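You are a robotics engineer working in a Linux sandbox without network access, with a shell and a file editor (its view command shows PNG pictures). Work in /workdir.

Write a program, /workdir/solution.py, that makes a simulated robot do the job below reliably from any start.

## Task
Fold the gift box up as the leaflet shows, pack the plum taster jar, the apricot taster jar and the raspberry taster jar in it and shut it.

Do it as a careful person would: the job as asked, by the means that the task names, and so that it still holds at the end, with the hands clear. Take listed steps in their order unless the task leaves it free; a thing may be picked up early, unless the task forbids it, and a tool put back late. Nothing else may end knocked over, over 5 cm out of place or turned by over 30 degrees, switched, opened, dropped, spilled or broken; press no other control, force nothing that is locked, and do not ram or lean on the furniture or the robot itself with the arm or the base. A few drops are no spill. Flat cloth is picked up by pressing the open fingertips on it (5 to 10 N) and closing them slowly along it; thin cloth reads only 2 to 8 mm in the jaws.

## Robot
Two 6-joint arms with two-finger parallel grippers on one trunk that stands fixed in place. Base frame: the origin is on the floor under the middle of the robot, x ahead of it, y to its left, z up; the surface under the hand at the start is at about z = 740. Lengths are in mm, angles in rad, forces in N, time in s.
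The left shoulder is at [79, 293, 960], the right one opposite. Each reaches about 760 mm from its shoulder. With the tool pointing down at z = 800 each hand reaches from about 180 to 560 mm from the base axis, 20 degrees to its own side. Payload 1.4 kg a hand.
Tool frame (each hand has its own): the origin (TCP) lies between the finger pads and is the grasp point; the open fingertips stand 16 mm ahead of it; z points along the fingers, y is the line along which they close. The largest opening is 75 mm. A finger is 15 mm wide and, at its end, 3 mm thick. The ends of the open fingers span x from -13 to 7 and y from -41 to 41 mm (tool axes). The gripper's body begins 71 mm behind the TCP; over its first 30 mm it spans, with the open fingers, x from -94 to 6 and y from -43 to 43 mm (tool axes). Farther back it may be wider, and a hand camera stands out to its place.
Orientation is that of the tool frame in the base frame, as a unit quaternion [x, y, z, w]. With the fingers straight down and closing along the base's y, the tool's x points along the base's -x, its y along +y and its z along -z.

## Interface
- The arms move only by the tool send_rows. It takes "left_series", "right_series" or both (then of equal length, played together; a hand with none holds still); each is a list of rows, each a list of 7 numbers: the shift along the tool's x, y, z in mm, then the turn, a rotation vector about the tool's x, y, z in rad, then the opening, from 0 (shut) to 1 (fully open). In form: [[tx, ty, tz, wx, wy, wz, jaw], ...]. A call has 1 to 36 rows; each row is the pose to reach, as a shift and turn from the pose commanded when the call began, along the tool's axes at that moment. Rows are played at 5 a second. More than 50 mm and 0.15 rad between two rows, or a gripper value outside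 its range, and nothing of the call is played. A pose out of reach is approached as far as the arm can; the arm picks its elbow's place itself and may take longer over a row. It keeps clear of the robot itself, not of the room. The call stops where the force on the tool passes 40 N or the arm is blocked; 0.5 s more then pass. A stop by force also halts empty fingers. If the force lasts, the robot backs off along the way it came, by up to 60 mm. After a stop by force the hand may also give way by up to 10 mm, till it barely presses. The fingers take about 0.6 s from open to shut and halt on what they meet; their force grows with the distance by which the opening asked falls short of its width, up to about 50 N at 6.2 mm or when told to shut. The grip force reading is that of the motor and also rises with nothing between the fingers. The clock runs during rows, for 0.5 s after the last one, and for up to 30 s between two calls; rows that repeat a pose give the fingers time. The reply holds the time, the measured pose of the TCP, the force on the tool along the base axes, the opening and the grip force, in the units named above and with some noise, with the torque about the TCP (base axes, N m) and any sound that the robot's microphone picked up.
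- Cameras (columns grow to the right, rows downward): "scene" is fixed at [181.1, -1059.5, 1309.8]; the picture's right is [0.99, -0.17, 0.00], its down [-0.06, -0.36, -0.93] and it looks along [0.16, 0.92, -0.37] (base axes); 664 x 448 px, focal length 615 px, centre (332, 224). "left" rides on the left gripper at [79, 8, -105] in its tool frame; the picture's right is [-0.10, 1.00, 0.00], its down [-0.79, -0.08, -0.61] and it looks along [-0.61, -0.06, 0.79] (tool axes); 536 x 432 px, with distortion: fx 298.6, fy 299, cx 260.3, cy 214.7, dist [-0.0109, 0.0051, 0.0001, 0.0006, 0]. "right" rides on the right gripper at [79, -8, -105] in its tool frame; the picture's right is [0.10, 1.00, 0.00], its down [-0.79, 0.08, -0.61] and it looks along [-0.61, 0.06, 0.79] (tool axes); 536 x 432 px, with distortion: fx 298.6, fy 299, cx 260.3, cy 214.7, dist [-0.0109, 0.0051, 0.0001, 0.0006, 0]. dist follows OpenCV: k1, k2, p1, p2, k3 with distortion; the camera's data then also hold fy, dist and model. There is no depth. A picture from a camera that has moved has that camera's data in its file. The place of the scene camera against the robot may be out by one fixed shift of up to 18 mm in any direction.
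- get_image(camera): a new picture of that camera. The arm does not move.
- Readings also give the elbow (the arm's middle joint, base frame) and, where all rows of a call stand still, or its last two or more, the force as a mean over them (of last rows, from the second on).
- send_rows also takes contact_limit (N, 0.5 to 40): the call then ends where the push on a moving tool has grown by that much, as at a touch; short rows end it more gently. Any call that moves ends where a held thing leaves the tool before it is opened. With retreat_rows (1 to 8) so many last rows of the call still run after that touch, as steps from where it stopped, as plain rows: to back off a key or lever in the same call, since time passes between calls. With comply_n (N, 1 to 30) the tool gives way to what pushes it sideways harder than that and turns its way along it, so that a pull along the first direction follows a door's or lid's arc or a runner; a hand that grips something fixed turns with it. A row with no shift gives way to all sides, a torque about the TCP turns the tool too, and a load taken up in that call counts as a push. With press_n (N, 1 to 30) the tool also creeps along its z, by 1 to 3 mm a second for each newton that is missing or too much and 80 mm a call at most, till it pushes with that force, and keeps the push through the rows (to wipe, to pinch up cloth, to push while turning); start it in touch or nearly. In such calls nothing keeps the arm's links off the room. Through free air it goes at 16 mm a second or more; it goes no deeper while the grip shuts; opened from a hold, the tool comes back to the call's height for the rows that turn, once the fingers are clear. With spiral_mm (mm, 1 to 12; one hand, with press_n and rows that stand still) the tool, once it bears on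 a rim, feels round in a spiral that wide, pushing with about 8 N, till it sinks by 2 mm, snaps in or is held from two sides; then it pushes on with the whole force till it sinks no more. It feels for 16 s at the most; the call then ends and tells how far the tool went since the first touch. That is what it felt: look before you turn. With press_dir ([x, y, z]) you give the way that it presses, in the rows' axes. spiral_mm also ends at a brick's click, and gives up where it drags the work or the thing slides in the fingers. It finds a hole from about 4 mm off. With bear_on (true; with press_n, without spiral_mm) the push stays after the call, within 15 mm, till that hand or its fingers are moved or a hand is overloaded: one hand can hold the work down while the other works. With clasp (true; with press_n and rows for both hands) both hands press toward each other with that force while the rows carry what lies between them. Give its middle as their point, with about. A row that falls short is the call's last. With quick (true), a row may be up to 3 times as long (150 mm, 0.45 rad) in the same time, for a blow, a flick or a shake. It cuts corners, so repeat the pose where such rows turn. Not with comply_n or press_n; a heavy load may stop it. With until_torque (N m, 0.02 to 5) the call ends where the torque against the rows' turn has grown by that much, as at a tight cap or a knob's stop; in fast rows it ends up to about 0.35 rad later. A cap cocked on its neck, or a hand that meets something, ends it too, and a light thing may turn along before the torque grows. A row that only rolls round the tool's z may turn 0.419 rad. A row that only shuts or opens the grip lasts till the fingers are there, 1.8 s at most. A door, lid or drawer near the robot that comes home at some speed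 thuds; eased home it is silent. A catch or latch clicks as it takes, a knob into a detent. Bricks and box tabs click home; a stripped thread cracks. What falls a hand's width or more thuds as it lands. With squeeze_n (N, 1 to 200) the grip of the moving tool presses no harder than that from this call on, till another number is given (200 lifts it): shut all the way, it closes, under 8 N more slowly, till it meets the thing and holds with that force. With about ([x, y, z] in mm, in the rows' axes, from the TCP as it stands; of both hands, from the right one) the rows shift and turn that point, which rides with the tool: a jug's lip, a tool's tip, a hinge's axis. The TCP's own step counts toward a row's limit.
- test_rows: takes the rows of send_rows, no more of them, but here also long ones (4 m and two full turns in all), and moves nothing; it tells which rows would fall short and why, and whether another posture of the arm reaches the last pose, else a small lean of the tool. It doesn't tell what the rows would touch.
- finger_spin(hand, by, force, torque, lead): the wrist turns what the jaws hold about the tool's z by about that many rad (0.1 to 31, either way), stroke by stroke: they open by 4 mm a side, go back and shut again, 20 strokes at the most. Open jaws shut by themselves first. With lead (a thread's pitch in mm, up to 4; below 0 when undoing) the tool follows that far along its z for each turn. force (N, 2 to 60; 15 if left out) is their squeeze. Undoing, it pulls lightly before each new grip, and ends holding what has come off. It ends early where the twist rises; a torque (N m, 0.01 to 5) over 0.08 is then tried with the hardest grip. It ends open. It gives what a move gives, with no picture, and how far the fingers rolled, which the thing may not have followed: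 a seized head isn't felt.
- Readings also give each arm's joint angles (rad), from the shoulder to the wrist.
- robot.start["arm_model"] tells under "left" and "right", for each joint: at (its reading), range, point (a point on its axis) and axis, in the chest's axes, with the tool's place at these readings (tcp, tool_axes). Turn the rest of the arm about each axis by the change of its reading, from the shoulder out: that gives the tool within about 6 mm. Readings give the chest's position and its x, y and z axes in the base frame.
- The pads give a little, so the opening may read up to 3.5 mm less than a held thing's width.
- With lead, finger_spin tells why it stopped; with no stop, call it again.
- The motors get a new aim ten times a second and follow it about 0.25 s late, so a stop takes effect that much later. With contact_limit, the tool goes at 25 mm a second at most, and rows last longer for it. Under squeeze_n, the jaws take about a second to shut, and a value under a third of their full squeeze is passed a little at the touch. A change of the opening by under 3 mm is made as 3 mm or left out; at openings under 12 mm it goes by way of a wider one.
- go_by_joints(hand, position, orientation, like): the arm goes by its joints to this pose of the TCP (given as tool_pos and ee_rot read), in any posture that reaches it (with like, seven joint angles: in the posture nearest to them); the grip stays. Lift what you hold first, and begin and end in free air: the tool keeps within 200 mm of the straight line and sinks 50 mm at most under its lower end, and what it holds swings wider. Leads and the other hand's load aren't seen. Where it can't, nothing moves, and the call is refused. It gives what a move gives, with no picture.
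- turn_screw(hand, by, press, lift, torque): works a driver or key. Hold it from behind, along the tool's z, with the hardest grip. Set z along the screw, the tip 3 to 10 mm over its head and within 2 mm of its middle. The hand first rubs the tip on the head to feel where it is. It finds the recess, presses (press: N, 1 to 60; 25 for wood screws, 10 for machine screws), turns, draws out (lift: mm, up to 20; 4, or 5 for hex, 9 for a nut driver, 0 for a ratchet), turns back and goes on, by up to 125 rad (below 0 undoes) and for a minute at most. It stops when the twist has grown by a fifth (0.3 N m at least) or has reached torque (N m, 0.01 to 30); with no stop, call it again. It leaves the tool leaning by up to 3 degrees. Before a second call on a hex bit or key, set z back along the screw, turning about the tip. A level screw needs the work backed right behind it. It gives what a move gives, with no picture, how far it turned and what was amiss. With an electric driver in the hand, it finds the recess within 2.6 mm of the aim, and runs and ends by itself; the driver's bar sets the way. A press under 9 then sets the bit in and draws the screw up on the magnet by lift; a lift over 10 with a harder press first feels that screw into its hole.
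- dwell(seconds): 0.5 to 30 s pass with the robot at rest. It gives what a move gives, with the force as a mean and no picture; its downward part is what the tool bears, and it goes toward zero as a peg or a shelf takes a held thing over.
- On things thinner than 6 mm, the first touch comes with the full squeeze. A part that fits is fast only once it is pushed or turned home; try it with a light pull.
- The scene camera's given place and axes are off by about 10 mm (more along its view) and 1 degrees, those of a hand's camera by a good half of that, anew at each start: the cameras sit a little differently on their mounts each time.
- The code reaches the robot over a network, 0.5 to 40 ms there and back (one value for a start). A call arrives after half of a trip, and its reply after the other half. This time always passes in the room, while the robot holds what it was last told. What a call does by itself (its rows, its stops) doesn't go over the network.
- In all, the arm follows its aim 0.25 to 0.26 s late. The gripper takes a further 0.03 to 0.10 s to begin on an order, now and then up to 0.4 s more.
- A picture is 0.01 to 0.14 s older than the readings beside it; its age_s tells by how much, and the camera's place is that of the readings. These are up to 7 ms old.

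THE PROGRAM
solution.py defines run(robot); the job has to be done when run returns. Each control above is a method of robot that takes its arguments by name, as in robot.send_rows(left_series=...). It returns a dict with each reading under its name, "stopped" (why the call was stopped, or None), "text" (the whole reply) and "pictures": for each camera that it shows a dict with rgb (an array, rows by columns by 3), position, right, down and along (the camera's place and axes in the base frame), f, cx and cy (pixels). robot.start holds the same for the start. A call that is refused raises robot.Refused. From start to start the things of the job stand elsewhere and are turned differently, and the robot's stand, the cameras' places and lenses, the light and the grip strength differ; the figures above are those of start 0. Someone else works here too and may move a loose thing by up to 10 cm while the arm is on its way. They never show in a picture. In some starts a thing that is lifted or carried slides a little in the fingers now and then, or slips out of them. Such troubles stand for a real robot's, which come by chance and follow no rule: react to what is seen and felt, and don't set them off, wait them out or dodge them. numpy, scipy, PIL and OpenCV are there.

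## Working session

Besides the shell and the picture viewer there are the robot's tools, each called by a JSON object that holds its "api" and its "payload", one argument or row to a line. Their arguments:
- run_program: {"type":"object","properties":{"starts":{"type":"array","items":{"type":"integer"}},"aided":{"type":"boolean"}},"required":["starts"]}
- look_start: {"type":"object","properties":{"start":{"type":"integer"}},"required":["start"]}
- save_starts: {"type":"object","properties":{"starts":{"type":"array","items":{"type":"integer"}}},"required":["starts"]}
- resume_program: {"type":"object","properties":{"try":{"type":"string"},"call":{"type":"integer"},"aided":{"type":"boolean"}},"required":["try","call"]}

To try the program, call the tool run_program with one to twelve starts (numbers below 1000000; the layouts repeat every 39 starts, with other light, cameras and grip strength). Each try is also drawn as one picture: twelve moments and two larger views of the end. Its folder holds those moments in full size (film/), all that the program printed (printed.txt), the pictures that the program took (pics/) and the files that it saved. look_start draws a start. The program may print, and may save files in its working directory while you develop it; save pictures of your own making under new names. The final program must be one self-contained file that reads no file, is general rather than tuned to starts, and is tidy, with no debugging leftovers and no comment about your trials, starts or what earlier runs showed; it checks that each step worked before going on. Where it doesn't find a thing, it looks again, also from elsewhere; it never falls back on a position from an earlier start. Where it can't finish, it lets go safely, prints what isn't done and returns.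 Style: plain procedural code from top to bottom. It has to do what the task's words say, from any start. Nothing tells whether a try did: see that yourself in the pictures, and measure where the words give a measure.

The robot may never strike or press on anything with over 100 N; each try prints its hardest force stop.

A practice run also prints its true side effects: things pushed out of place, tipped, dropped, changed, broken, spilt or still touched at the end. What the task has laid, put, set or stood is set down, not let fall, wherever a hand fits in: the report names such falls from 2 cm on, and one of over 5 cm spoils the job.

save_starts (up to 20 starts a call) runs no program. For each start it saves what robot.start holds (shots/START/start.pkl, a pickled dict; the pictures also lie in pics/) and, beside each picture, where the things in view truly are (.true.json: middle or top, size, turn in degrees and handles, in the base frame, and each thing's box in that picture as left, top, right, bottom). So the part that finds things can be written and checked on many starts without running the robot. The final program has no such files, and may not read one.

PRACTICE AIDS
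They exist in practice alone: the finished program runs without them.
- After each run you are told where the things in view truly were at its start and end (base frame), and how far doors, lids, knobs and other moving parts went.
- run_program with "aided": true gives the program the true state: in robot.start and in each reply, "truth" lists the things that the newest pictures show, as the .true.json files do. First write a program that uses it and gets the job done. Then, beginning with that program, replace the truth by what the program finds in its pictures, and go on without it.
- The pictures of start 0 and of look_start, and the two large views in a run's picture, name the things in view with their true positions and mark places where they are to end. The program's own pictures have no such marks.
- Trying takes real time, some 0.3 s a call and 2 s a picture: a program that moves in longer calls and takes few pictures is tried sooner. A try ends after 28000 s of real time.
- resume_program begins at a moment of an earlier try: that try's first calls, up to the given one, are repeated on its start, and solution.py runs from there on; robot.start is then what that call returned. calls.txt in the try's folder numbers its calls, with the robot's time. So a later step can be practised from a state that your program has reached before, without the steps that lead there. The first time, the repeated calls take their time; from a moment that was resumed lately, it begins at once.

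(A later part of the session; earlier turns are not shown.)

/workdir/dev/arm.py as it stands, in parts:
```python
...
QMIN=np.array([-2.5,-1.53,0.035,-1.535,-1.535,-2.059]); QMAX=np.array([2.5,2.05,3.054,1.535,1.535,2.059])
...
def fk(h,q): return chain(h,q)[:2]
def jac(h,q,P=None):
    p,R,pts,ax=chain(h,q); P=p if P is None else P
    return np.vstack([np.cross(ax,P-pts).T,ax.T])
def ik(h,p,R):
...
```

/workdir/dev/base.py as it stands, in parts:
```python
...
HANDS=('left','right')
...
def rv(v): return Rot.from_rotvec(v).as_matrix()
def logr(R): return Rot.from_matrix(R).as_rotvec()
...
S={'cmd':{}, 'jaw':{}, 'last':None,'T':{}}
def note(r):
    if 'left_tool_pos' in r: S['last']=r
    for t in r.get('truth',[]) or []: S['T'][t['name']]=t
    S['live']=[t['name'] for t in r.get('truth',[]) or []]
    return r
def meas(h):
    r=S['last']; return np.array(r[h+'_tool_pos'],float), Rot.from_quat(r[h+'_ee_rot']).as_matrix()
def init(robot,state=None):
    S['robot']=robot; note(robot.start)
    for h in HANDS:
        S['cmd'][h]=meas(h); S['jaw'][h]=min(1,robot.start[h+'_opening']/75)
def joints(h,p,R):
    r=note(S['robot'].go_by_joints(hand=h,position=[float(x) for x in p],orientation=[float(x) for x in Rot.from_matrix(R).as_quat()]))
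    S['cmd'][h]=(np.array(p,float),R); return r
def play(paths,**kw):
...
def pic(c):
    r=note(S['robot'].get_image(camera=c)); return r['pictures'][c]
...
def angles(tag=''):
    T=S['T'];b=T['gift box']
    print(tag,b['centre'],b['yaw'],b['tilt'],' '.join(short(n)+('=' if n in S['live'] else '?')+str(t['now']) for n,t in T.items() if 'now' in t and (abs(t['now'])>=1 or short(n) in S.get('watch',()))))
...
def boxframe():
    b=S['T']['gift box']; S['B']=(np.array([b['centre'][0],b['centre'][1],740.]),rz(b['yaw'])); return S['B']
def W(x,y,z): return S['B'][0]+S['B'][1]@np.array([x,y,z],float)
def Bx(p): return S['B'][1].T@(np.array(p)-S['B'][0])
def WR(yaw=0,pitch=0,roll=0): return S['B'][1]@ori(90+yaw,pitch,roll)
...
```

```bash
cd /workdir; cat > dev/ctl.py <<'E'
KP=np.array([80,80,80,10,10,10.]); LAG=np.array([4,10,8,4,5,5])/1000
Z3=np.zeros(3)
def cinit(robot):
    init(robot); S['des']={}; S['lag']={}
    for h in HANDS: S['lag'][h]=np.zeros(6); settle(h)
def settle(h,t=(0,0,15)):
    p,R=meas(h); t=np.array(t,float); S['des'][h]=dict(P=p+R@t,R=R,j=S['jaw'][h],F=Z3,t=t)
def cjoints(h,P,R,t=(0,0,15)):
    t=np.array(t,float); joints(h,P-R@t,R); S['lag'][h]=np.zeros(6); S['des'][h]=dict(P=np.array(P,float),R=R,j=S['jaw'][h],F=Z3,t=t)
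def lerp(a,b,u):
    return dict(P=a['P']+(b['P']-a['P'])*u,R=a['R']@rv(logr(a['R'].T@b['R'])*u),j=a['j']+(b['j']-a['j'])*u,F=a['F']+(b['F']-a['F'])*u,t=b['t'])
def wp(P=None,R=None,j=None,F=None,t=None,v=20,n=1): return dict(P=P,R=R,j=j,F=F,t=t,v=v,n=n)
def expand(h,wps):
    a=dict(S['des'][h]); out=[]
    for w in wps:
        b={k:(a[k] if w[k] is None else (w[k] if k=='j' else np.array(w[k],float))) for k in 'PRjFt'}
        a['P']=a['P']+a['R']@(b['t']-a['t']); a['t']=b['t']
        if w['P'] is None: b['P']=a['P']
        n=int(np.ceil(max(w['n'],np.linalg.norm(b['P']-a['P'])/w['v'],np.linalg.norm(logr(a['R'].T@b['R']))/0.11,np.linalg.norm(b['F']-a['F'])/3)-1e-6))
        out+=[lerp(a,b,k/n) for k in range(1,n+1)]; a=dict(b)
    return out
def qdes(h,d):
    q=ik(h,d['P']-d['R']@d['t'],d['R'])
    if q is None: raise RuntimeError(f'unreachable {h} {d["P"]}')
    return q
def move(left=None,right=None,**kw):
    ds={h:expand(h,w if isinstance(w,list) else [w]) for h,w in (('left',left),('right',right)) if w is not None}
    paths={}
    for h,seq in ds.items():
        q0=qdes(h,S['des'][h]); lag=S['lag'][h]; rows=[]; pl,Rl=S['cmd'][h]
        for d in seq:
            q=qdes(h,d); lag=np.clip(lag+3*(q-q0),-LAG,LAG); q0=q
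            qc=q+lag+jac(h,q,d['P'])[:3].T@d['F']/1000/KP
            if (qc<QMIN).any() or (qc>QMAX).any(): print('LIMIT',h,qc)
            p,R=fk(h,qc); n=int(max(np.linalg.norm(p-pl)/48,np.linalg.norm(logr(Rl.T@R))/0.145))+1
            for k in range(1,n+1): rows.append((pl+(p-pl)*k/n,Rl@rv(logr(Rl.T@R)*k/n),d['j']))
            pl,Rl=p,R
        paths[h]=rows; S['lag'][h]=lag; S['des'][h]=seq[-1]
    r=play(paths,**kw)
    for k in r:
        if 'out of reach' in k: print('SHORT',k[:5],r[k][:100])
    if r['stopped']:
        for h in HANDS: S['cmd'][h]=meas(h); settle(h,S['des'][h]['t'])
    return r
def mv(h,*w,**kw): return move(**{h:list(w)},**kw)
def WF(x,y,z): return S['B'][1]@np.array([x,y,z],float)
def at(h):
    p,R=meas(h); return p+R@S['des'][h]['t']
def sh(h,tag=''):
    d=S['des'][h]; p,R=meas(h); Rb=S['B'][1]
    angles(f"{tag} tip {Bx(at(h))} err {Rb.T@(at(h)-d['P'])} rot {Rb.T@np.degrees(logr(R@d['R'].T))} F {Rb.T@np.array(S['last'][h+'_wrist_force'])}")
E
cat > dev/e7.py <<'E'
def run(robot):
    cinit(robot); boxframe(); S['watch']=['fw']
    cjoints('right',W(-30,-170,150),WR(-90,0,0))
    cjoints('left',W(-40,40,100),WR(-90,0,-25))
    mv('left',wp(W(-40,40,20),j=0),wp(W(-40,40,3),v=6),wp(F=(0,0,-25))); sh('left')
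    for roll,j,N in [(10,.5,4),(10,.5,8),(20,.5,8),(10,0,8),(10,.5,12)]:
        boxframe()
        R=WR(-90,0,roll); t=(0,-j*37.5-1.5,15)
        mv('right',wp(W(-30,-120,20),R,j,Z3,t),wp(W(-30,-120,1),v=5),wp(F=(0,0,-2))); sh('right',(roll,j,N))
        z=Bx(at('right'))[2]
        mv('right',wp(W(-30,-104,z),F=(0,0,-1),v=3),wp(F=WF(0,N,0),n=3)); sh('right','  push')
        y=Bx(at('right'))[1]
        for dz in [3,6,10]:
            mv('right',wp(W(-30,y+1,z+dz),v=2)); sh('right',f'  up{dz}')
        if S['T']['gift box front wall']['now']>4: break
        mv('right',wp(F=Z3),wp(W(-30,-125,20)))
    else: return
    y0=y+55
    def arc(a0,a1,N,r=55):
        mv('right',*[wp(W(-30,y0-r*np.cos(a),z+r*np.sin(a)),F=WF(0,N*np.cos(a),-N*np.sin(a))) for a in np.radians(np.arange(a0,a1+1,5))]); sh('right',f'arc{a1}')
    arc(15,30,N*.7); arc(35,50,N*.5); arc(55,70,1,48)
    for yy,zz in [(-54,40),(-30,35),(-15,20)]:
        mv('right',wp(W(-30,-70,42),F=Z3,v=10),wp(W(-30,yy+y0+54,zz),v=8)); sh('right',yy)
        mv('right',wp(W(-30,-70,42),v=10),wp(W(-30,-120,25))); sh('right','  rel')
        note(robot.dwell(seconds=5)); angles('  5s')
E
./mk arm ctl e7
```

```text
(no output)
```

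{"api": "run_program", "payload": {
  "starts": [30],
  "aided": true
}}

```text
start 30: the program ran to its end; ended at 57 s after 26 calls; force stops 0; side effects: gift box is still touched; picture: runs/012_start30/film.png
truly, at the start (base frame, mm): gift box middle [419.0, -2.0, 741.0], turned -24.0 degrees; plum taster jar middle [354.0, 234.0, 758.0], turned -123.0 degrees; gift box inside top [421.0, 2.0, 743.0], turned -24.0 degrees; apricot taster jar middle [522.0, 267.0, 758.0], turned 30.0 degrees; raspberry taster jar middle [396.0, -315.0, 758.0], turned -154.0 degrees; gift box front wall middle [386.0, -76.0, 741.0], turned to 0.0 degrees (shut 90.0, open 0.0); gift box left front ear middle [278.0, -27.0, 741.0], turned to -0.0 degrees (shut 90.0, open 0.0); gift box left outer wall middle [304.0, 49.0, 741.0], turned to -0.0 degrees (shut 90.0, open 0.0); gift box left back ear middle [344.0, 120.0, 741.0], turned to 0.0 degrees (shut 90.0, open 0.0); gift box left wall top middle [276.0, 62.0, 741.0], turned to 0.0 degrees (shut 90.0, open 0.0); gift box right front ear middle [495.0, -124.0, 741.0], turned to -0.0 degrees (shut 90.0, open 0.0); gift box left inner wall middle [249.0, 74.0, 741.0], turned to 0.0 degrees (shut 90.0, open 0.0); gift box left lid wing middle [388.0, 190.0, 741.0], turned to 0.0 degrees (shut 90.0, open 0.0); gift box right outer wall middle [534.0, -54.0, 741.0], turned to -0.0 degrees (shut 90.0, open 0.0); gift box back wall middle [453.0, 72.0, 741.0], turned to -0.0 degrees (shut 90.0, open 0.0); gift box right wall top middle [562.0, -66.0, 741.0], turned to 0.0 degrees (shut 90.0, open 0.0)
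truly, at the end (base frame, mm): gift box middle [420.0, -2.0, 741.0], turned -24.0 degrees; plum taster jar middle [354.0, 234.0, 758.0], turned -123.0 degrees; gift box inside top [421.0, 2.0, 743.0], turned -24.0 degrees; apricot taster jar middle [522.0, 267.0, 758.0], turned 30.0 degrees; raspberry taster jar middle [396.0, -315.0, 758.0], turned -154.0 degrees; gift box front wall middle [386.0, -76.0, 742.0], turned to -0.0 degrees (shut 90.0, open 0.0); gift box back wall middle [453.0, 73.0, 742.0], turned to 0.1 degrees (shut 90.0, open 0.0); gift box left back ear middle [344.0, 120.0, 742.0], turned to 0.1 degrees (shut 90.0, open 0.0); gift box left outer wall middle [304.0, 50.0, 742.0], turned to 0.1 degrees (shut 90.0, open 0.0); gift box left front ear middle [279.0, -27.0, 742.0], turned to 0.0 degrees (shut 90.0, open 0.0); gift box left wall top middle [276.0, 62.0, 742.0], turned to -0.0 degrees (shut 90.0, open 0.0); gift box lid middle [485.0, 146.0, 742.0], turned to -0.1 degrees (shut 90.0, open 0.0); gift box left lid wing middle [388.0, 190.0, 742.0], turned to 0.0 degrees (shut 90.0, open 0.0); gift box left inner wall middle [249.0, 74.0, 742.0], turned to -0.0 degrees (shut 90.0, open 0.0); gift box right front ear middle [495.0, -123.0, 742.0], turned to -0.0 degrees (shut 90.0, open 0.0); gift box right back ear middle [560.0, 23.0, 742.0], turned to 0.0 degrees (shut 90.0, open 0.0)
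truly, parts that move: gift box front wall turns from 90 (shut) to 0 (open) degrees: 0 at the start, 0 to 12.1 on the way, -0 at the end; gift box left front ear turns from 90 (shut) to 0 (open) degrees: -0 at the start, -0 to -0 on the way, 0 at the end; gift box left outer wall turns from 90 (shut) to 0 (open) degrees: -0 at the start, -0 to 0.1 on the way, 0.1 at the end; gift box left back ear turns from 90 (shut) to 0 (open) degrees: 0 at the start, 0 to 0.1 on the way, 0.1 at the end; gift box left wall top turns from 90 (shut) to 0 (open) degrees: 0 at the start, 0 to 0 on the way, -0 at the end; gift box right front ear turns from 90 (shut) to 0 (open) degrees: -0 at the start, -0 to -0 on the way, -0 at the end; gift box left inner wall turns from 90 (shut) to 0 (open) degrees: 0 at the start, 0 to 0 on the way, -0 at the end; gift box left lid wing turns from 90 (shut) to 0 (open) degrees: 0 at the start, 0 to 0 on the way, 0 at the end
9.0, -2.0, 741.0] -24.0 0 fw=-0.0
  push tip [ -29.3 -104.5    2.5] err [ 0.7 -0.5  1.2] rot [-0.5 -0.2  0. ] F [-1.8 -7.   1.7] [419.0, -2.0, 741.0] -24.0 0 fw=-0.0
  up3 tip [ -29.1 -104.5    3.3] err [ 0.9 -0.9 -0.9] rot [-0.4 -0.3 -0.1] F [-0.4 -5.  -1.6] [419.0, -2.0, 741.0] -24.0 0 fw=0.2
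  up6 tip [ -29.1 -104.5    3.8] err [ 0.9 -1.  -3.5] rot [-0.6 -0.2  0. ] F [-0.1 -4.2 -3.3] [419.0, -2.0, 741.0] -24.0 0 fw=0.6
  up10 tip [ -29.  -104.4    6.6] err [ 1.  -0.8 -4.7] rot [-0.6 -0.2  0. ] F [-0.7 -4.5 -3.7] [419.0, -2.0, 741.0] -24.0 0 fw=3.2
(10, 0.5, 8) tip [ -30.8 -121.7    1. ] err [-0.8 -1.7 -0. ] rot [-0.1 -0.   0. ] F [-1.1 -1.2  7. ] [419.0, -2.0, 741.0] -24.0 0 fw=0.9
  push tip [ -29.3 -102.7    2.5] err [0.7 1.3 1.5] rot [ 0.  -0.3 -0.2] F [ -2.6 -11.4   1.6] [419.0, -2.0, 741.0] -24.0 0 fw=0.8
  up3 tip [ -29.3 -102.6    3.3] err [ 0.7 -0.9 -0.6] rot [-0.1 -0.2 -0.4] F [ -0.4 -11.1   0. ] [419.0, -2.0, 741.0] -24.0 0 fw=1.7
  up6 tip [ -29.  -102.3    4.9] err [ 1.  -0.6 -2.1] rot [-0.2 -0.1 -0.3] F [-1.1 -8.3 -1.8] [419.0, -2.0, 741.0] -24.0 0 fw=2.7
  up10 tip [ -28.9 -102.3    6.6] err [ 1.1 -0.5 -4.4] rot [-0.3 -0.  -0.3] F [ 2.5 -4.  -3.8] [419.0, -2.0, 741.0] -24.0 0 fw=4.2
arc30 tip [ -29.1 -102.8   14.3] err [  0.9  -7.4 -14.1] rot [-1.7 -0.5 -0.4] F [ 0.8 -4.9 -3.9] [419.0, -2.0, 742.0] -24.0 0 fw=12.1
arc50 tip [-23.  -68.4  43.5] err [ 7.  14.6  0.4] rot [ 2.7 -2.  -0.2] F [-1.4 -2.   0.8] [419.0, -2.0, 741.0] -24.0 0 fw=-0.0
arc70 tip [-29.8 -62.9  44.1] err [ 0.2  1.2 -2. ] rot [ 0.2 -0.5  0.1] F [-1.  -3.4  0. ] [419.0, -2.0, 741.0] -24.0 0 fw=-0.0
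-54 tip [-29.6 -46.9  40.6] err [0.4 0.8 0.6] rot [ 0.  -0.2 -0. ] F [-1.3 -2.5  0.7] [419.0, -2.0, 741.0] -24.0 0 fw=-0.0
  rel tip [ -30.6 -121.6   23.5] err [-0.6 -1.6 -1.5] rot [-0.4  0.2  0. ] F [ 1.4  2.5 -0.9] [419.0, -2.0, 741.0] -24.0 0 fw=-0.0
  5s [420.0, -2.0, 741.0] -24.0 0 fw=-0.0
-30 tip [-30.4 -23.4  35.9] err [-0.4  0.3  0.9] rot [0.2 0.2 0.2] F [-2.1 -4.1  0.5] [420.0, -2.0, 741.0] -24.0 0 fw=-0.0
  rel tip [ -30.4 -121.4   22. ] err [-0.4 -1.4 -3. ] rot [-0.3  0.2 -0.1] F [ 1.4  3.  -1.6] [420.0, -2.0, 741.0] -24.0 0 fw=-0.0
  5s [420.0, -2.0, 741.0] -24.0 0 fw=-0.0
-15 tip [-30.3 -14.1  21.2] err [-0.3 -5.4  1.2] rot [-1.1  0.4 -0.3] F [-2.1 -6.1  1.2] [420.0, -2.0, 741.0] -24.0 0 fw=-0.0
  rel tip [ -30.6 -121.    23.5] err [-0.6 -1.  -1.5] rot [-0.4  0.   0.1] F [ 2.1  3.1 -1.7] [420.0, -2.0, 741.0] -24.0 0 fw=-0.0
  5s [420.0, -2.0, 741.0] -24.0 0 fw=-0.0
```

```bash
cd /workdir; cat >> dev/ctl.py <<'E'
def fest(h):
    q=ik(h,*meas(h)); qc=ik(h,*S['cmd'][h]); J=jac(h,q,at(h))[:3].T/1000
    w=np.array([1,.7,.7,5,5,5.])
    return np.linalg.lstsq(J*w[:,None],KP*(qc-q-S['lag'][h])*w,rcond=None)[0]
def sh(h,tag=''):
    d=S['des'][h]; p,R=meas(h); Rb=S['B'][1]
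    angles(f"{tag} tip {Bx(at(h))} err {Rb.T@(at(h)-d['P'])} F {Rb.T@fest(h)}")
E
cat > dev/e7.py <<'E'
def run(robot):
    cinit(robot); boxframe(); S['watch']=['fw']
    cjoints('right',W(-30,-170,150),WR(-90,0,0))
    cjoints('left',W(-40,45,100),WR(-90,0,-30))
    mv('left',wp(W(-40,45,20),j=0),wp(W(-40,45,3),v=6),wp(F=(0,0,-25)))
    roll,j,N=15,.5,10
    R=WR(-90,0,roll); t=(0,-j*37.5-1.5,15)
    mv('right',wp(W(-30,-117,20),R,j,Z3,t),wp(W(-30,-117,1),v=5),wp(F=(0,0,-1)))
    z=Bx(at('right'))[2]
    mv('right',wp(W(-30,-104,z),F=(0,0,-1),v=3),wp(F=WF(0,N,-1),n=3)); sh('right','  push')
    y,z=Bx(at('right'))[1:]
    y0=y+55
    def arc(a0,a1,N,L,r=55):
        mv('right',*[wp(W(-30,y0-r*np.cos(a),z+r*np.sin(a)),F=WF(0,N*np.cos(a)+L*np.sin(a),-N*np.sin(a)+L*np.cos(a))) for a in np.radians(np.arange(a0,a1+1,2.5))]); sh('right',f'arc{a1}')
    arc(2.5,5,N,2); arc(7.5,15,N,3); arc(17.5,25,N,3); arc(27.5,35,N,3); arc(37.5,50,8,3); arc(52.5,60,5,3); 
    mv('right',wp(W(-30,y0-30,42),F=WF(0,2,0),n=4)); sh('right')
    mv('right',wp(W(-30,-120,25),F=Z3,v=6)); sh('right','  rel')
    note(robot.dwell(seconds=5)); angles('  5s')
    for yy,zz in [(-58,40),(-38,35),(-20,20)]:
        mv('right',wp(W(-30,-120,8)),wp(W(-30,-90,14),v=8),wp(W(-30,-68,38),F=WF(0,3,0),v=8),wp(W(-30,yy+y0+54,zz),v=8)); sh('right',yy)
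        mv('right',wp(W(-30,-70,42),v=10,F=Z3),wp(W(-30,-120,25),v=8)); sh('right','  rel')
        note(robot.dwell(seconds=5)); angles('  5s')
E
./mk arm ctl e7
```

```text
(no output)
```

{"api": "run_program", "payload": {
  "starts": [30],
  "aided": true
}}

```text
start 30: the program ran to its end; ended at 64 s after 23 calls; force stops 0; side effects: gift box is still touched; picture: runs/013_start30/film.png
truly, at the start (base frame, mm): gift box middle [419.0, -2.0, 741.0], turned -24.0 degrees; plum taster jar middle [354.0, 234.0, 758.0], turned -123.0 degrees; gift box inside top [421.0, 2.0, 743.0], turned -24.0 degrees; apricot taster jar middle [522.0, 267.0, 758.0], turned 30.0 degrees; raspberry taster jar middle [396.0, -315.0, 758.0], turned -154.0 degrees; gift box front wall middle [386.0, -76.0, 741.0], turned to 0.0 degrees (shut 90.0, open 0.0); gift box left front ear middle [278.0, -27.0, 741.0], turned to -0.0 degrees (shut 90.0, open 0.0); gift box left outer wall middle [304.0, 49.0, 741.0], turned to -0.0 degrees (shut 90.0, open 0.0); gift box left back ear middle [344.0, 120.0, 741.0], turned to 0.0 degrees (shut 90.0, open 0.0); gift box left wall top middle [276.0, 62.0, 741.0], turned to 0.0 degrees (shut 90.0, open 0.0); gift box right front ear middle [495.0, -124.0, 741.0], turned to -0.0 degrees (shut 90.0, open 0.0); gift box left inner wall middle [249.0, 74.0, 741.0], turned to 0.0 degrees (shut 90.0, open 0.0); gift box left lid wing middle [388.0, 190.0, 741.0], turned to 0.0 degrees (shut 90.0, open 0.0); gift box right outer wall middle [534.0, -54.0, 741.0], turned to -0.0 degrees (shut 90.0, open 0.0); gift box back wall middle [453.0, 72.0, 741.0], turned to -0.0 degrees (shut 90.0, open 0.0); gift box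 right wall top middle [562.0, -66.0, 741.0], turned to 0.0 degrees (shut 90.0, open 0.0)
truly, at the end (base frame, mm): gift box middle [420.0, -2.0, 741.0], turned -24.0 degrees; plum taster jar middle [354.0, 234.0, 758.0], turned -123.0 degrees; gift box inside top [422.0, 2.0, 743.0], turned -24.0 degrees; apricot taster jar middle [522.0, 267.0, 758.0], turned 30.0 degrees; raspberry taster jar middle [396.0, -315.0, 758.0], turned -154.0 degrees; gift box back wall middle [453.0, 73.0, 741.0], turned to 0.1 degrees (shut 90.0, open 0.0); gift box front wall middle [387.0, -76.0, 742.0], turned to -0.0 degrees (shut 90.0, open 0.0); gift box left back ear middle [344.0, 120.0, 742.0], turned to 0.1 degrees (shut 90.0, open 0.0); gift box left outer wall middle [305.0, 49.0, 742.0], turned to 0.1 degrees (shut 90.0, open 0.0); gift box left front ear middle [279.0, -27.0, 741.0], turned to 0.0 degrees (shut 90.0, open 0.0); gift box lid middle [485.0, 146.0, 742.0], turned to -0.0 degrees (shut 90.0, open 0.0); gift box left wall top middle [276.0, 62.0, 742.0], turned to -0.0 degrees (shut 90.0, open 0.0); gift box left lid wing middle [388.0, 190.0, 742.0], turned to 0.0 degrees (shut 90.0, open 0.0); gift box left inner wall middle [249.0, 74.0, 742.0], turned to -0.0 degrees (shut 90.0, open 0.0); gift box right front ear middle [496.0, -123.0, 742.0], turned to -0.0 degrees (shut 90.0, open 0.0); gift box right back ear middle [561.0, 24.0, 742.0], turned to 0.0 degrees (shut 90.0, open 0.0)
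truly, parts that move: gift box front wall turns from 90 (shut) to 0 (open) degrees: 0 at the start, 0 to 8.6 on the way, -0 at the end; gift box left front ear turns from 90 (shut) to 0 (open) degrees: -0 at the start, -0 to -0 on the way, 0 at the end; gift box left outer wall turns from 90 (shut) to 0 (open) degrees: -0 at the start, -0 to 0.1 on the way, 0.1 at the end; gift box left back ear turns from 90 (shut) to 0 (open) degrees: 0 at the start, 0 to 0.1 on the way, 0.1 at the end; gift box left wall top turns from 90 (shut) to 0 (open) degrees: 0 at the start, 0 to 0 on the way, -0 at the end; gift box right front ear turns from 90 (shut) to 0 (open) degrees: -0 at the start, -0 to -0 on the way, -0 at the end; gift box left inner wall turns from 90 (shut) to 0 (open) degrees: 0 at the start, 0 to 0 on the way, -0 at the end; gift box left lid wing turns from 90 (shut) to 0 (open) degrees: 0 at the start, 0 to 0 on the way, 0 at the end
  push tip [ -28.5 -102.4    3.1] err [1.5 1.6 1.4] F [-0.3 10.  -1.3] [419.0, -2.0, 741.0] -24.0 0 fw=-0.0
arc5 tip [ -28.  -101.7    6.1] err [ 2.   0.4 -1.8] F [-0.3  9.8  2.4] [419.0, -2.0, 741.0] -24.0 0 fw=1.8
arc15 tip [ -27.7 -100.7   12.4] err [ 2.3 -0.2 -5. ] F [-0.2  9.7  3.3] [420.0, -2.0, 742.0] -24.0 0 fw=8.6
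arc25 tip [ -8.5 -27.8  57.1] err [21.5 69.4 30.7] F [-0.6  0.8 -0.4] [420.0, -2.0, 741.0] -24.0 0 fw=-0.0
arc35 tip [-12.5 -28.8  58.7] err [17.5 63.6 24. ] F [-0.3  0.1 -0.4] [420.0, -2.0, 741.0] -24.0 0 fw=-0.0
arc50 tip [-17.6 -36.8  60.4] err [12.4 45.9 15.2] F [-0.1  0.6 -1.9] [420.0, -2.0, 741.0] -24.0 0 fw=-0.0
arc60 tip [-22.  -44.2  56.9] err [ 8.  30.6  6.2] F [ 0.  -0.2 -0. ] [420.0, -2.0, 741.0] -24.0 0 fw=-0.0
 tip [-27.1 -62.7  45.6] err [ 2.9 14.6  3.6] F [ 0.1 -0.5  0.8] [420.0, -2.0, 741.0] -24.0 0 fw=-0.0
  rel tip [ -31.6 -121.2   22.8] err [-1.6 -1.2 -2.2] F [ 0.3 -0.4  1.1] [420.0, -2.0, 741.0] -24.0 0 fw=-0.0
  5s [420.0, -2.0, 741.0] -24.0 0 fw=-0.0
-58 tip [-24.6 -28.9  48.1] err [ 5.4 22.5  8.1] F [-0.1 -0.1  0.2] [420.0, -2.0, 741.0] -24.0 0 fw=-0.0
  rel tip [ -31.1 -121.5   23.5] err [-1.1 -1.5 -1.5] F [0.1 0.  0.8] [420.0, -2.0, 741.0] -24.0 0 fw=-0.0
  5s [420.0, -2.0, 741.0] -24.0 0 fw=-0.0
-38 tip [-25.4  -8.7  44. ] err [ 4.6 22.6  9. ] F [-0.1 -0.2  0.1] [420.0, -2.0, 741.0] -24.0 0 fw=-0.0
  rel tip [ -30.7 -121.3   22.9] err [-0.7 -1.3 -2.1] F [ 0.2 -0.2  0.9] [420.0, -2.0, 741.0] -24.0 0 fw=-0.0
  5s [420.0, -2.0, 741.0] -24.0 0 fw=-0.0
-20 tip [-24.9   9.9  30.6] err [ 5.1 23.3 10.6] F [-0.1  0.2 -0.5] [420.0, -2.0, 741.0] -24.0 0 fw=-0.0
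  rel tip [ -31.2 -121.8   23.3] err [-1.2 -1.8 -1.7] F [ 0.1 -0.2  0.8] [420.0, -2.0, 741.0] -24.0 0 fw=-0.0
  5s [420.0, -2.0, 741.0] -24.0 0 fw=-0.0
```

```bash
cd /workdir; cat > dev/e5.py <<'E'
def run(robot):
    cinit(robot); boxframe()
    cjoints('right',W(230,0,120),WR(0,0,0)); cjoints('left',W(-50,0,120),WR(0,0,-30))
    move(left=[wp(W(-50,0,20),j=0),wp(W(-50,0,3),v=6),wp(F=(0,0,-22))],right=[wp(W(222,0,20),WR(0,0,10),0),wp(W(222,0,1),v=5),wp(F=(0,0,-1))]); sh('left')
    mv('right',wp(W(210,0,1),v=4),wp(F=WF(-4,0,-1))); sh('right')
    def path(pts,v=8,F=None): mv('right',*[wp(W(x,0,z),v=v,F=F) for x,z in pts])
    path([(209,8),(207,15),(202,28),(192,40)],F=WF(-4,0,0)); sh('right')
    path([(170,45),(150,42)],F=WF(-2,0,0)); sh('right')
    for pts in [[(135,42)],[(110,42)],[(90,42)],[(70,40)],[(70,40),(50,25)]]:
        path([(200,12),(160,25),(150,42)]+pts if pts[0][0]<135 else pts,12,WF(-2,0,0)); sh('right',pts[-1])
        path([(70,40),(200,30)] if pts[-1][0]<70 else [(200,30)],15,Z3); angles('   rel')
        note(robot.dwell(seconds=5)); angles('   5s')
    pic('scene')
E
./mk arm ctl e5
```

```text
(no output)
```

{"api": "run_program", "payload": {
  "starts": [0],
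  "aided": true
}}

```text
start 0: the program ran to its end; ended at 64 s after 22 calls; force stops 0; side effects: gift box is still touched; picture: runs/014_start0/film.png
truly, at the start (base frame, mm): gift box middle [316.0, -24.0, 741.0], turned -96.0 degrees; plum taster jar middle [383.0, 301.0, 758.0], turned 151.0 degrees; gift box inside top [320.0, -24.0, 743.0], turned -96.0 degrees; apricot taster jar middle [292.0, 261.0, 758.0], turned 42.0 degrees; raspberry taster jar middle [445.0, -259.0, 758.0], turned -2.0 degrees; gift box left inner wall middle [336.0, 163.0, 741.0], turned to 0.0 degrees (shut 90.0, open 0.0); gift box left wall top middle [333.0, 132.0, 741.0], turned to 0.0 degrees (shut 90.0, open 0.0); gift box right outer wall middle [303.0, -149.0, 741.0], turned to -0.0 degrees (shut 90.0, open 0.0); gift box left outer wall middle [330.0, 102.0, 741.0], turned to -0.0 degrees (shut 90.0, open 0.0); gift box back wall middle [397.0, -32.0, 741.0], turned to -0.0 degrees (shut 90.0, open 0.0); gift box right back ear middle [383.0, -150.0, 741.0], turned to 0.0 degrees (shut 90.0, open 0.0); gift box right wall top middle [299.0, -179.0, 741.0], turned to 0.0 degrees (shut 90.0, open 0.0); gift box left back ear middle [409.0, 86.0, 741.0], turned to 0.0 degrees (shut 90.0, open 0.0); gift box front wall middle [235.0, -15.0, 741.0], turned to 0.0 degrees (shut 90.0, open 0.0); gift box right front ear middle [224.0, -133.0, 741.0], turned to -0.0 degrees (shut 90.0, open 0.0); gift box right inner wall middle [296.0, -210.0, 741.0], turned to 0.0 degrees (shut 90.0, open 0.0)
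truly, at the end (base frame, mm): gift box middle [316.0, -24.0, 741.0], turned -96.0 degrees; plum taster jar middle [383.0, 301.0, 758.0], turned 151.0 degrees; gift box inside top [320.0, -24.0, 743.0], turned -96.0 degrees; apricot taster jar middle [292.0, 261.0, 758.0], turned 42.0 degrees; raspberry taster jar middle [445.0, -259.0, 758.0], turned -2.0 degrees; gift box right inner wall middle [296.0, -210.0, 742.0], turned to 0.0 degrees (shut 90.0, open 0.0); gift box left outer wall middle [330.0, 102.0, 742.0], turned to 0.0 degrees (shut 90.0, open 0.0); gift box right wall top middle [299.0, -179.0, 742.0], turned to -0.0 degrees (shut 90.0, open 0.0); gift box right outer wall middle [303.0, -149.0, 741.0], turned to 0.0 degrees (shut 90.0, open 0.0); gift box left wall top middle [333.0, 132.0, 742.0], turned to -0.0 degrees (shut 90.0, open 0.0); gift box left front ear middle [249.0, 103.0, 742.0], turned to 0.0 degrees (shut 90.0, open 0.0); gift box left back ear middle [409.0, 86.0, 742.0], turned to 0.0 degrees (shut 90.0, open 0.0); gift box front wall middle [235.0, -15.0, 742.0], turned to 0.0 degrees (shut 90.0, open 0.0); gift box back wall middle [397.0, -32.0, 741.0], turned to 0.0 degrees (shut 90.0, open 0.0); gift box left inner wall middle [336.0, 163.0, 742.0], turned to -0.0 degrees (shut 90.0, open 0.0); gift box right front ear middle [224.0, -133.0, 742.0], turned to -0.0 degrees (shut 90.0, open 0.0)
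truly, parts that move: gift box left inner wall turns from 90 (shut) to 0 (open) degrees: 0 at the start, 0 to 0 on the way, -0 at the end; gift box left wall top turns from 90 (shut) to 0 (open) degrees: 0 at the start, 0 to 0 on the way, -0 at the end; gift box right outer wall turns from 90 (shut) to 0 (open) degrees: -0 at the start, -0 to -0 on the way, 0 at the end; gift box left outer wall turns from 90 (shut) to 0 (open) degrees: -0 at the start, -0 to -0 on the way, 0 at the end; gift box back wall turns from 90 (shut) to 0 (open) degrees: -0 at the start, -0 to -0 on the way, 0 at the end; gift box right back ear turns from 90 (shut) to 0 (open) degrees: 0 at the start, 0 to 0 on the way, 0 at the end; gift box right wall top turns from 90 (shut) to 0 (open) degrees: 0 at the start, 0 to 0 on the way, -0 at the end; gift box left back ear turns from 90 (shut) to 0 (open) degrees: 0 at the start, 0 to 0 on the way, 0 at the end
 tip [-54.6  -4.9   4.2] err [-4.6 -4.9  1.2] F [  1.7   0.1 -23.8] [316.0, -24.0, 741.0] -96.0 0 
 tip [210.5  -0.7   1.4] err [ 0.5 -0.7  0.4] F [-4.3  0.2 -1.8] [316.0, -24.0, 741.0] -96.0 0 
 tip [178.6   5.2  43.7] err [-13.4   5.2   3.7] F [-1.2 -0.2 -0.3] [316.0, -24.0, 741.0] -96.0 0 
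 tip [140.1   2.6  43.3] err [-9.9  2.6  1.3] F [0.3 0.2 0.9] [316.0, -24.0, 741.0] -96.0 0 
(135, 42) tip [125.3   3.6  43.9] err [-9.7  3.6  1.9] F [0.  0.  0.4] [316.0, -24.0, 741.0] -96.0 0 
   rel [316.0, -24.0, 741.0] -96.0 0 
   5s [316.0, -24.0, 741.0] -96.0 0 
(110, 42) tip [97.5  3.5 44.5] err [-12.5   3.5   2.5] F [0.3 0.2 0.9] [316.0, -24.0, 741.0] -96.0 0 
   rel [316.0, -24.0, 741.0] -96.0 0 
   5s [316.0, -24.0, 741.0] -96.0 0 
(90, 42) tip [77.1  3.6 44.6] err [-12.9   3.6   2.6] F [0.5 0.1 0.9] [316.0, -24.0, 741.0] -96.0 0 
   rel [316.0, -24.0, 741.0] -96.0 0 
   5s [316.0, -24.0, 741.0] -96.0 0 
(70, 40) tip [58.3  2.9 42.9] err [-11.7   2.9   2.9] F [0.4 0.  0.5] [316.0, -24.0, 741.0] -96.0 0 
   rel [316.0, -24.0, 741.0] -96.0 0 
   5s [316.0, -24.0, 741.0] -96.0 0 
(50, 25) tip [37.6  4.3 27.9] err [-12.4   4.3   2.9] F [ 0.2 -0.   0.6] [316.0, -24.0, 741.0] -96.0 0 
   rel [316.0, -24.0, 741.0] -96.0 0 
   5s [316.0, -24.0, 741.0] -96.0 0
```

```bash
cd /workdir; cat > dev/e8.py <<'E'
def edge():
    T=S['T'];a=np.radians(np.cumsum([T['gift box right '+n]['now'] for n in ('outer wall','wall top','inner wall')]))
    return float(np.sin(a)@[55,7,54])
def run(robot):
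    cinit(robot); boxframe()
    cjoints('right',W(230,0,120),WR(0,0,0)); cjoints('left',W(-50,0,120),WR(0,0,-30))
    move(left=[wp(W(-50,0,20),j=0),wp(W(-50,0,3),v=6),wp(F=(0,0,-25))])
    for roll,j,N,v in [(0,0,4,2),(0,0,8,2),(10,0,4,2),(0,.5,4,2),(10,.5,4,2),(20,.5,4,2),(10,.5,8,2),(10,.5,4,7),(30,.5,4,2)]:
        t=(0,-j*37.5,15)
        if j and roll<5: roll=5
        mv('right',wp(W(220,0,20),WR(0,0,roll),j,Z3,t),wp(W(220,0,1),v=5),wp(F=(0,0,-1)))
        z=Bx(at('right'))[2]
        mv('right',wp(W(210,0,z),v=3),wp(F=WF(-N,0,-1),n=2))
        x,_,z=Bx(at('right')); s=f'{roll,j,N,v} x {x:.1f} z {z:.1f}'
        if N==4 and v==2: pic('right')
        for dz in [7,14]:
            mv('right',wp(W(x,0,z+dz),v=v,F=WF(-N,0,0.5))); s+=f' | tip {Bx(at("right"))[2]-z:.1f} edge {edge():.1f} Fz {fest("right")[2]:.1f}'
        note(robot.dwell(seconds=3)); s+=f' | 3s {edge():.1f}'
        mv('right',wp(F=Z3),wp(W(230,0,20))); print(s,'rest',round(edge(),1))
E
./mk arm ctl e8
```

```text
(no output)
```

{"api": "run_program", "payload": {
  "starts": [0],
  "aided": true
}}

```text
start 0: the program ran to its end; ended at 108 s after 63 calls; force stops 0; side effects: gift box is still touched; picture: runs/015_start0/film.png
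truly, at the start (base frame, mm): gift box middle [316.0, -24.0, 741.0], turned -96.0 degrees; plum taster jar middle [383.0, 301.0, 758.0], turned 151.0 degrees; gift box inside top [320.0, -24.0, 743.0], turned -96.0 degrees; apricot taster jar middle [292.0, 261.0, 758.0], turned 42.0 degrees; raspberry taster jar middle [445.0, -259.0, 758.0], turned -2.0 degrees; gift box left inner wall middle [336.0, 163.0, 741.0], turned to 0.0 degrees (shut 90.0, open 0.0); gift box left wall top middle [333.0, 132.0, 741.0], turned to 0.0 degrees (shut 90.0, open 0.0); gift box right outer wall middle [303.0, -149.0, 741.0], turned to -0.0 degrees (shut 90.0, open 0.0); gift box left outer wall middle [330.0, 102.0, 741.0], turned to -0.0 degrees (shut 90.0, open 0.0); gift box back wall middle [397.0, -32.0, 741.0], turned to -0.0 degrees (shut 90.0, open 0.0); gift box right back ear middle [383.0, -150.0, 741.0], turned to 0.0 degrees (shut 90.0, open 0.0); gift box right wall top middle [299.0, -179.0, 741.0], turned to 0.0 degrees (shut 90.0, open 0.0); gift box left back ear middle [409.0, 86.0, 741.0], turned to 0.0 degrees (shut 90.0, open 0.0); gift box front wall middle [235.0, -15.0, 741.0], turned to 0.0 degrees (shut 90.0, open 0.0); gift box right front ear middle [224.0, -133.0, 741.0], turned to -0.0 degrees (shut 90.0, open 0.0); gift box right inner wall middle [296.0, -210.0, 741.0], turned to 0.0 degrees (shut 90.0, open 0.0)
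truly, at the end (base frame, mm): gift box middle [317.0, -23.0, 741.0], turned -96.0 degrees; plum taster jar middle [383.0, 301.0, 758.0], turned 151.0 degrees; gift box inside top [321.0, -24.0, 743.0], turned -96.0 degrees; apricot taster jar middle [292.0, 261.0, 758.0], turned 42.0 degrees; raspberry taster jar middle [445.0, -259.0, 758.0], turned -2.0 degrees; gift box right inner wall middle [297.0, -209.0, 743.0], turned to 1.1 degrees (shut 90.0, open 0.0); gift box left outer wall middle [330.0, 102.0, 741.0], turned to 0.0 degrees (shut 90.0, open 0.0); gift box right wall top middle [300.0, -179.0, 742.0], turned to 0.9 degrees (shut 90.0, open 0.0); gift box left wall top middle [333.0, 133.0, 742.0], turned to -0.0 degrees (shut 90.0, open 0.0); gift box left back ear middle [409.0, 86.0, 742.0], turned to 0.0 degrees (shut 90.0, open 0.0); gift box left front ear middle [250.0, 103.0, 742.0], turned to 0.0 degrees (shut 90.0, open 0.0); gift box right outer wall middle [303.0, -149.0, 742.0], turned to 0.1 degrees (shut 90.0, open 0.0); gift box front wall middle [236.0, -15.0, 742.0], turned to 0.0 degrees (shut 90.0, open 0.0); gift box back wall middle [398.0, -32.0, 742.0], turned to 0.0 degrees (shut 90.0, open 0.0); gift box left inner wall middle [337.0, 163.0, 742.0], turned to -0.0 degrees (shut 90.0, open 0.0); gift box right back ear middle [384.0, -150.0, 742.0], turned to 0.0 degrees (shut 90.0, open 0.0)
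truly, parts that move: gift box left inner wall turns from 90 (shut) to 0 (open) degrees: 0 at the start, 0 to 0 on the way, -0 at the end; gift box left wall top turns from 90 (shut) to 0 (open) degrees: 0 at the start, 0 to 0 on the way, -0 at the end; gift box right outer wall turns from 90 (shut) to 0 (open) degrees: -0 at the start, -0 to 5.1 on the way, 0.1 at the end; gift box left outer wall turns from 90 (shut) to 0 (open) degrees: -0 at the start, -0 to -0 on the way, 0 at the end; gift box back wall turns from 90 (shut) to 0 (open) degrees: -0 at the start, -0 to -0 on the way, 0 at the end; gift box right back ear turns from 90 (shut) to 0 (open) degrees: 0 at the start, 0 to 0 on the way, 0 at the end; gift box right wall top turns from 90 (shut) to 0 (open) degrees: 0 at the start, 0 to 6.3 on the way, 0.9 at the end; gift box left back ear turns from 90 (shut) to 0 (open) degrees: 0 at the start, 0 to 0 on the way, 0 at the end
(0, 0, 4, 2) x 210.3 z 0.3 | tip 7.3 edge 6.7 Fz -0.0 | tip 15.0 edge 14.7 Fz -0.5 | 3s 15.0 rest 1.9
(0, 0, 8, 2) x 209.5 z 0.5 | tip 6.4 edge 8.1 Fz 1.0 | tip 15.6 edge 17.3 Fz -0.9 | 3s 17.3 rest 1.7
(10, 0, 4, 2) x 210.5 z 0.6 | tip 6.8 edge 7.8 Fz 0.9 | tip 14.2 edge 15.2 Fz 0.7 | 3s 15.3 rest 1.9
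(5, 0.5, 4, 2) x 207.8 z 1.3 | tip 7.6 edge 7.2 Fz -0.4 | tip 14.0 edge 13.7 Fz 0.6 | 3s 13.8 rest 2.0
(10, 0.5, 4, 2) x 207.8 z 1.5 | tip 7.1 edge 8.9 Fz 0.4 | tip 14.7 edge 16.8 Fz -0.1 | 3s 16.9 rest 1.8
(20, 0.5, 4, 2) x 209.1 z 1.5 | tip 7.3 edge 8.1 Fz 0.1 | tip 14.6 edge 15.7 Fz 0.3 | 3s 15.8 rest 1.8
(10, 0.5, 8, 2) x 206.7 z 1.2 | tip 7.7 edge 8.9 Fz -0.3 | tip 14.7 edge 16.2 Fz -0.1 | 3s 16.5 rest 1.3
(10, 0.5, 4, 7) x 208.1 z 1.1 | tip 7.0 edge 7.5 Fz 0.6 | tip 13.8 edge 14.4 Fz 0.9 | 3s 14.5 rest 2.1
(30, 0.5, 4, 2) x 210.0 z 2.5 | tip 7.2 edge 7.6 Fz 0.7 | tip 13.7 edge 13.5 Fz 0.6 | 3s 2.2 rest 2.2
```

```bash
cd /workdir; cat > dev/e5.py <<'E'
def run(robot):
    cinit(robot); boxframe()
    cjoints('right',W(230,0,120),WR(0,0,0)); cjoints('left',W(-50,0,120),WR(0,0,-30))
    move(left=[wp(W(-50,0,20),j=0),wp(W(-50,0,3),v=6),wp(F=(0,0,-22))],right=[wp(W(220,0,20),WR(0,0,8),0.3,t=(0,-11,15)),wp(W(220,0,1),v=5),wp(F=(0,0,-1))])
    mv('right',wp(W(210,0,1),v=4),wp(F=WF(-5,0,-1))); sh('right')
    def path(pts,v=8,F=None): mv('right',*[wp(W(x,0,z),v=v,F=F) for x,z in pts])
    for p in [(208,10),(206,20),(203,28),(197,36)]:
        path([p],3,F=WF(-5,0,0)); sh('right')
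    for p in [(185,42),(170,45),(155,45)]:
        path([p],3,F=WF(-3,0,0)); sh('right')
    path([(200,30)],8,Z3); angles('   rel')
    mv('right',wp(W(225,0,20),j=0,t=(0,0,15)))
    for pts in [[(135,42)],[(110,42)],[(90,42)],[(70,40)],[(70,40),(50,25)]]:
        path([(225,4),(190,6),(160,25),(150,42)]+pts,8,WF(-1,0,0)); sh('right',pts[-1])
        path([(70,40),(200,30)] if pts[-1][0]<70 else [(200,30)],15,Z3); angles('   rel')
        note(robot.dwell(seconds=5)); angles('   5s')
    pic('scene')
E
./mk arm ctl e5
```

```text
(no output)
```

{"api": "run_program", "payload": {
  "starts": [0],
  "aided": true
}}

```text
start 0: the program ran to its end; ended at 84 s after 29 calls; force stops 0; side effects: gift box is still touched; gift box right inner is still touched; picture: runs/016_start0/film.png
truly, at the start (base frame, mm): gift box middle [316.0, -24.0, 741.0], turned -96.0 degrees; plum taster jar middle [383.0, 301.0, 758.0], turned 151.0 degrees; gift box inside top [320.0, -24.0, 743.0], turned -96.0 degrees; apricot taster jar middle [292.0, 261.0, 758.0], turned 42.0 degrees; raspberry taster jar middle [445.0, -259.0, 758.0], turned -2.0 degrees; gift box left inner wall middle [336.0, 163.0, 741.0], turned to 0.0 degrees (shut 90.0, open 0.0); gift box left wall top middle [333.0, 132.0, 741.0], turned to 0.0 degrees (shut 90.0, open 0.0); gift box right outer wall middle [303.0, -149.0, 741.0], turned to -0.0 degrees (shut 90.0, open 0.0); gift box left outer wall middle [330.0, 102.0, 741.0], turned to -0.0 degrees (shut 90.0, open 0.0); gift box back wall middle [397.0, -32.0, 741.0], turned to -0.0 degrees (shut 90.0, open 0.0); gift box right back ear middle [383.0, -150.0, 741.0], turned to 0.0 degrees (shut 90.0, open 0.0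); gift box right wall top middle [299.0, -179.0, 741.0], turned to 0.0 degrees (shut 90.0, open 0.0); gift box left back ear middle [409.0, 86.0, 741.0], turned to 0.0 degrees (shut 90.0, open 0.0); gift box front wall middle [235.0, -15.0, 741.0], turned to 0.0 degrees (shut 90.0, open 0.0); gift box right front ear middle [224.0, -133.0, 741.0], turned to -0.0 degrees (shut 90.0, open 0.0); gift box right inner wall middle [296.0, -210.0, 741.0], turned to 0.0 degrees (shut 90.0, open 0.0)
truly, at the end (base frame, mm): gift box middle [317.0, -19.0, 741.0], turned -96.0 degrees; plum taster jar middle [383.0, 301.0, 758.0], turned 151.0 degrees; gift box inside top [320.0, -20.0, 743.0], turned -96.0 degrees; apricot taster jar middle [292.0, 261.0, 758.0], turned 42.0 degrees; raspberry taster jar middle [445.0, -259.0, 758.0], turned -2.0 degrees; gift box right inner wall middle [296.0, -202.0, 756.0], turned to 9.5 degrees (shut 90.0, open 0.0); gift box right wall top middle [299.0, -175.0, 743.0], turned to 18.3 degrees (shut 90.0, open 0.0); gift box left outer wall middle [331.0, 106.0, 742.0], turned to 0.1 degrees (shut 90.0, open 0.0); gift box right outer wall middle [302.0, -145.0, 741.0], turned to -0.0 degrees (shut 90.0, open 0.0); gift box left wall top middle [334.0, 136.0, 742.0], turned to -0.0 degrees (shut 90.0, open 0.0); gift box left front ear middle [250.0, 107.0, 742.0], turned to 0.1 degrees (shut 90.0, open 0.0); gift box left back ear middle [410.0, 89.0, 742.0], turned to 0.1 degrees (shut 90.0, open 0.0); gift box front wall middle [236.0, -10.0, 742.0], turned to 0.4 degrees (shut 90.0, open 0.0); gift box back wall middle [398.0, -29.0, 741.0], turned to -0.0 degrees (shut 90.0, open 0.0); gift box right back ear middle [383.0,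 -146.0, 742.0], turned to 0.0 degrees (shut 90.0, open 0.0); gift box right front ear middle [223.0, -128.0, 742.0], turned to -0.0 degrees (shut 90.0, open 0.0)
truly, parts that move: gift box left inner wall turns from 90 (shut) to 0 (open) degrees: 0 at the start, 0 to 0 on the way, -0 at the end; gift box left wall top turns from 90 (shut) to 0 (open) degrees: 0 at the start, 0 to 0 on the way, -0 at the end; gift box right outer wall turns from 90 (shut) to 0 (open) degrees: -0 at the start, -0.1 to 10.5 on the way, -0 at the end; gift box left outer wall turns from 90 (shut) to 0 (open) degrees: -0 at the start, -0 to 0.1 on the way, 0.1 at the end; gift box back wall turns from 90 (shut) to 0 (open) degrees: -0 at the start, -0 to -0 on the way, -0 at the end; gift box right back ear turns from 90 (shut) to 0 (open) degrees: 0 at the start, 0 to 0 on the way, 0 at the end; gift box right wall top turns from 90 (shut) to 0 (open) degrees: 0 at the start, 0 to 87.9 on the way, 18.3 at the end; gift box left back ear turns from 90 (shut) to 0 (open) degrees: 0 at the start, 0 to 0.1 on the way, 0.1 at the end
 tip [207.4   0.5   1.3] err [-2.6  0.5  0.3] F [-4.6  0.  -0.8] [316.0, -24.0, 741.0] -96.0 0 
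 tip [207.1   1.   10.6] err [-0.9  1.   0.6] F [-4.9 -0.  -0.6] [316.0, -23.0, 741.0] -96.0 0 row=2.7 rwt=2.0 riw=1.7
 tip [205.6   1.   20.8] err [-0.4  1.   0.8] F [-5.1 -0.  -0.9] [316.0, -23.0, 741.0] -96.0 0 row=4.5 rwt=5.4 riw=4.9
 tip [202.8   1.   29. ] err [-0.2  1.   1. ] F [-5.1  0.  -1.2] [316.0, -23.0, 741.0] -96.0 0 row=4.9 rwt=9.4 riw=8.9
 tip [198.5   0.9  37.2] err [1.5 0.9 1.2] F [-5.5  0.  -1.8] [316.0, -23.0, 741.0] -96.0 0 row=5.2 rwt=13.9 riw=13.4
 tip [194.9   0.9  42.8] err [9.9 0.9 0.8] F [-5.4 -0.4 -1.9] [316.0, -23.0, 741.0] -96.0 0 row=5.4 rwt=18.1 riw=14.7
 tip [184.9   0.3  46.7] err [14.9  0.3  1.7] F [-6.4 -0.7 -3.1] [316.0, -23.0, 741.0] -96.0 0 rwt=34.8 riw=17.0
 tip [169.5   0.2  54.3] err [14.5  0.2  9.3] F [-7.2 -0.6 -9.8] [316.0, -23.0, 741.0] -96.0 0 rwt=30.8 riw=40.3
   rel [316.0, -23.0, 741.0] -96.0 0 rwt=14.2 riw=18.6
STOP stopped in row 3 (right hand): the held thing left the tool; the commanded pose is now the
(135, 42) tip [215.3  -2.5   5.3] err [0. 0. 0.] F [0.1 0.3 1.2] [316.0, -24.0, 742.0] -96.0 0 rwt=11.4 riw=14.1
   rel [316.0, -24.0, 741.0] -96.0 0 row=1.3 rwt=16.3 riw=20.8
   5s [316.0, -24.0, 741.0] -96.0 0 row=1.4 rwt=16.3 riw=20.8
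(110, 42) tip [120.   -1.   40.6] err [10.  -1.  -1.4] F [-3.1 -0.5 -0.4] [316.0, -20.0, 741.0] -96.0 0 row=10.5 rwt=87.9 riw=42.1
   rel [316.0, -20.0, 741.0] -96.0 0 rwt=42.6 riw=21.2
   5s [316.0, -20.0, 741.0] -96.0 0 rwt=42.6 riw=21.2
(90, 42) tip [90.9 -0.1 42.7] err [ 0.9 -0.1  0.7] F [-1.5 -0.  -0.6] [316.0, -19.0, 741.0] -96.0 0 row=1.1 rwt=56.2 riw=20.3
   rel [316.0, -20.0, 741.0] -96.0 0 rwt=18.2 riw=9.8
   5s [316.0, -20.0, 741.0] -96.0 0 rwt=17.7 riw=9.9
(70, 40) tip [67.8  2.  40.1] err [-2.2  2.   0.1] F [-0.7 -0.2  0.3] [316.0, -19.0, 741.0] -96.0 0 row=1.1 rwt=51.9 riw=20.3
   rel [316.0, -20.0, 741.0] -96.0 0 rwt=17.9 riw=9.3
   5s [316.0, -20.0, 741.0] -96.0 0 rwt=17.9 riw=9.3
(50, 25) tip [45.2  2.5 26.7] err [-4.8  2.5  1.7] F [-0.3 -0.3  0. ] [317.0, -19.0, 741.0] -97.0 0 row=1.0 rwt=50.7 riw=20.3
   rel [317.0, -19.0, 741.0] -96.0 0 rwt=18.2 riw=9.4
   5s [317.0, -19.0, 741.0] -96.0 0 rwt=18.3 riw=9.5
```

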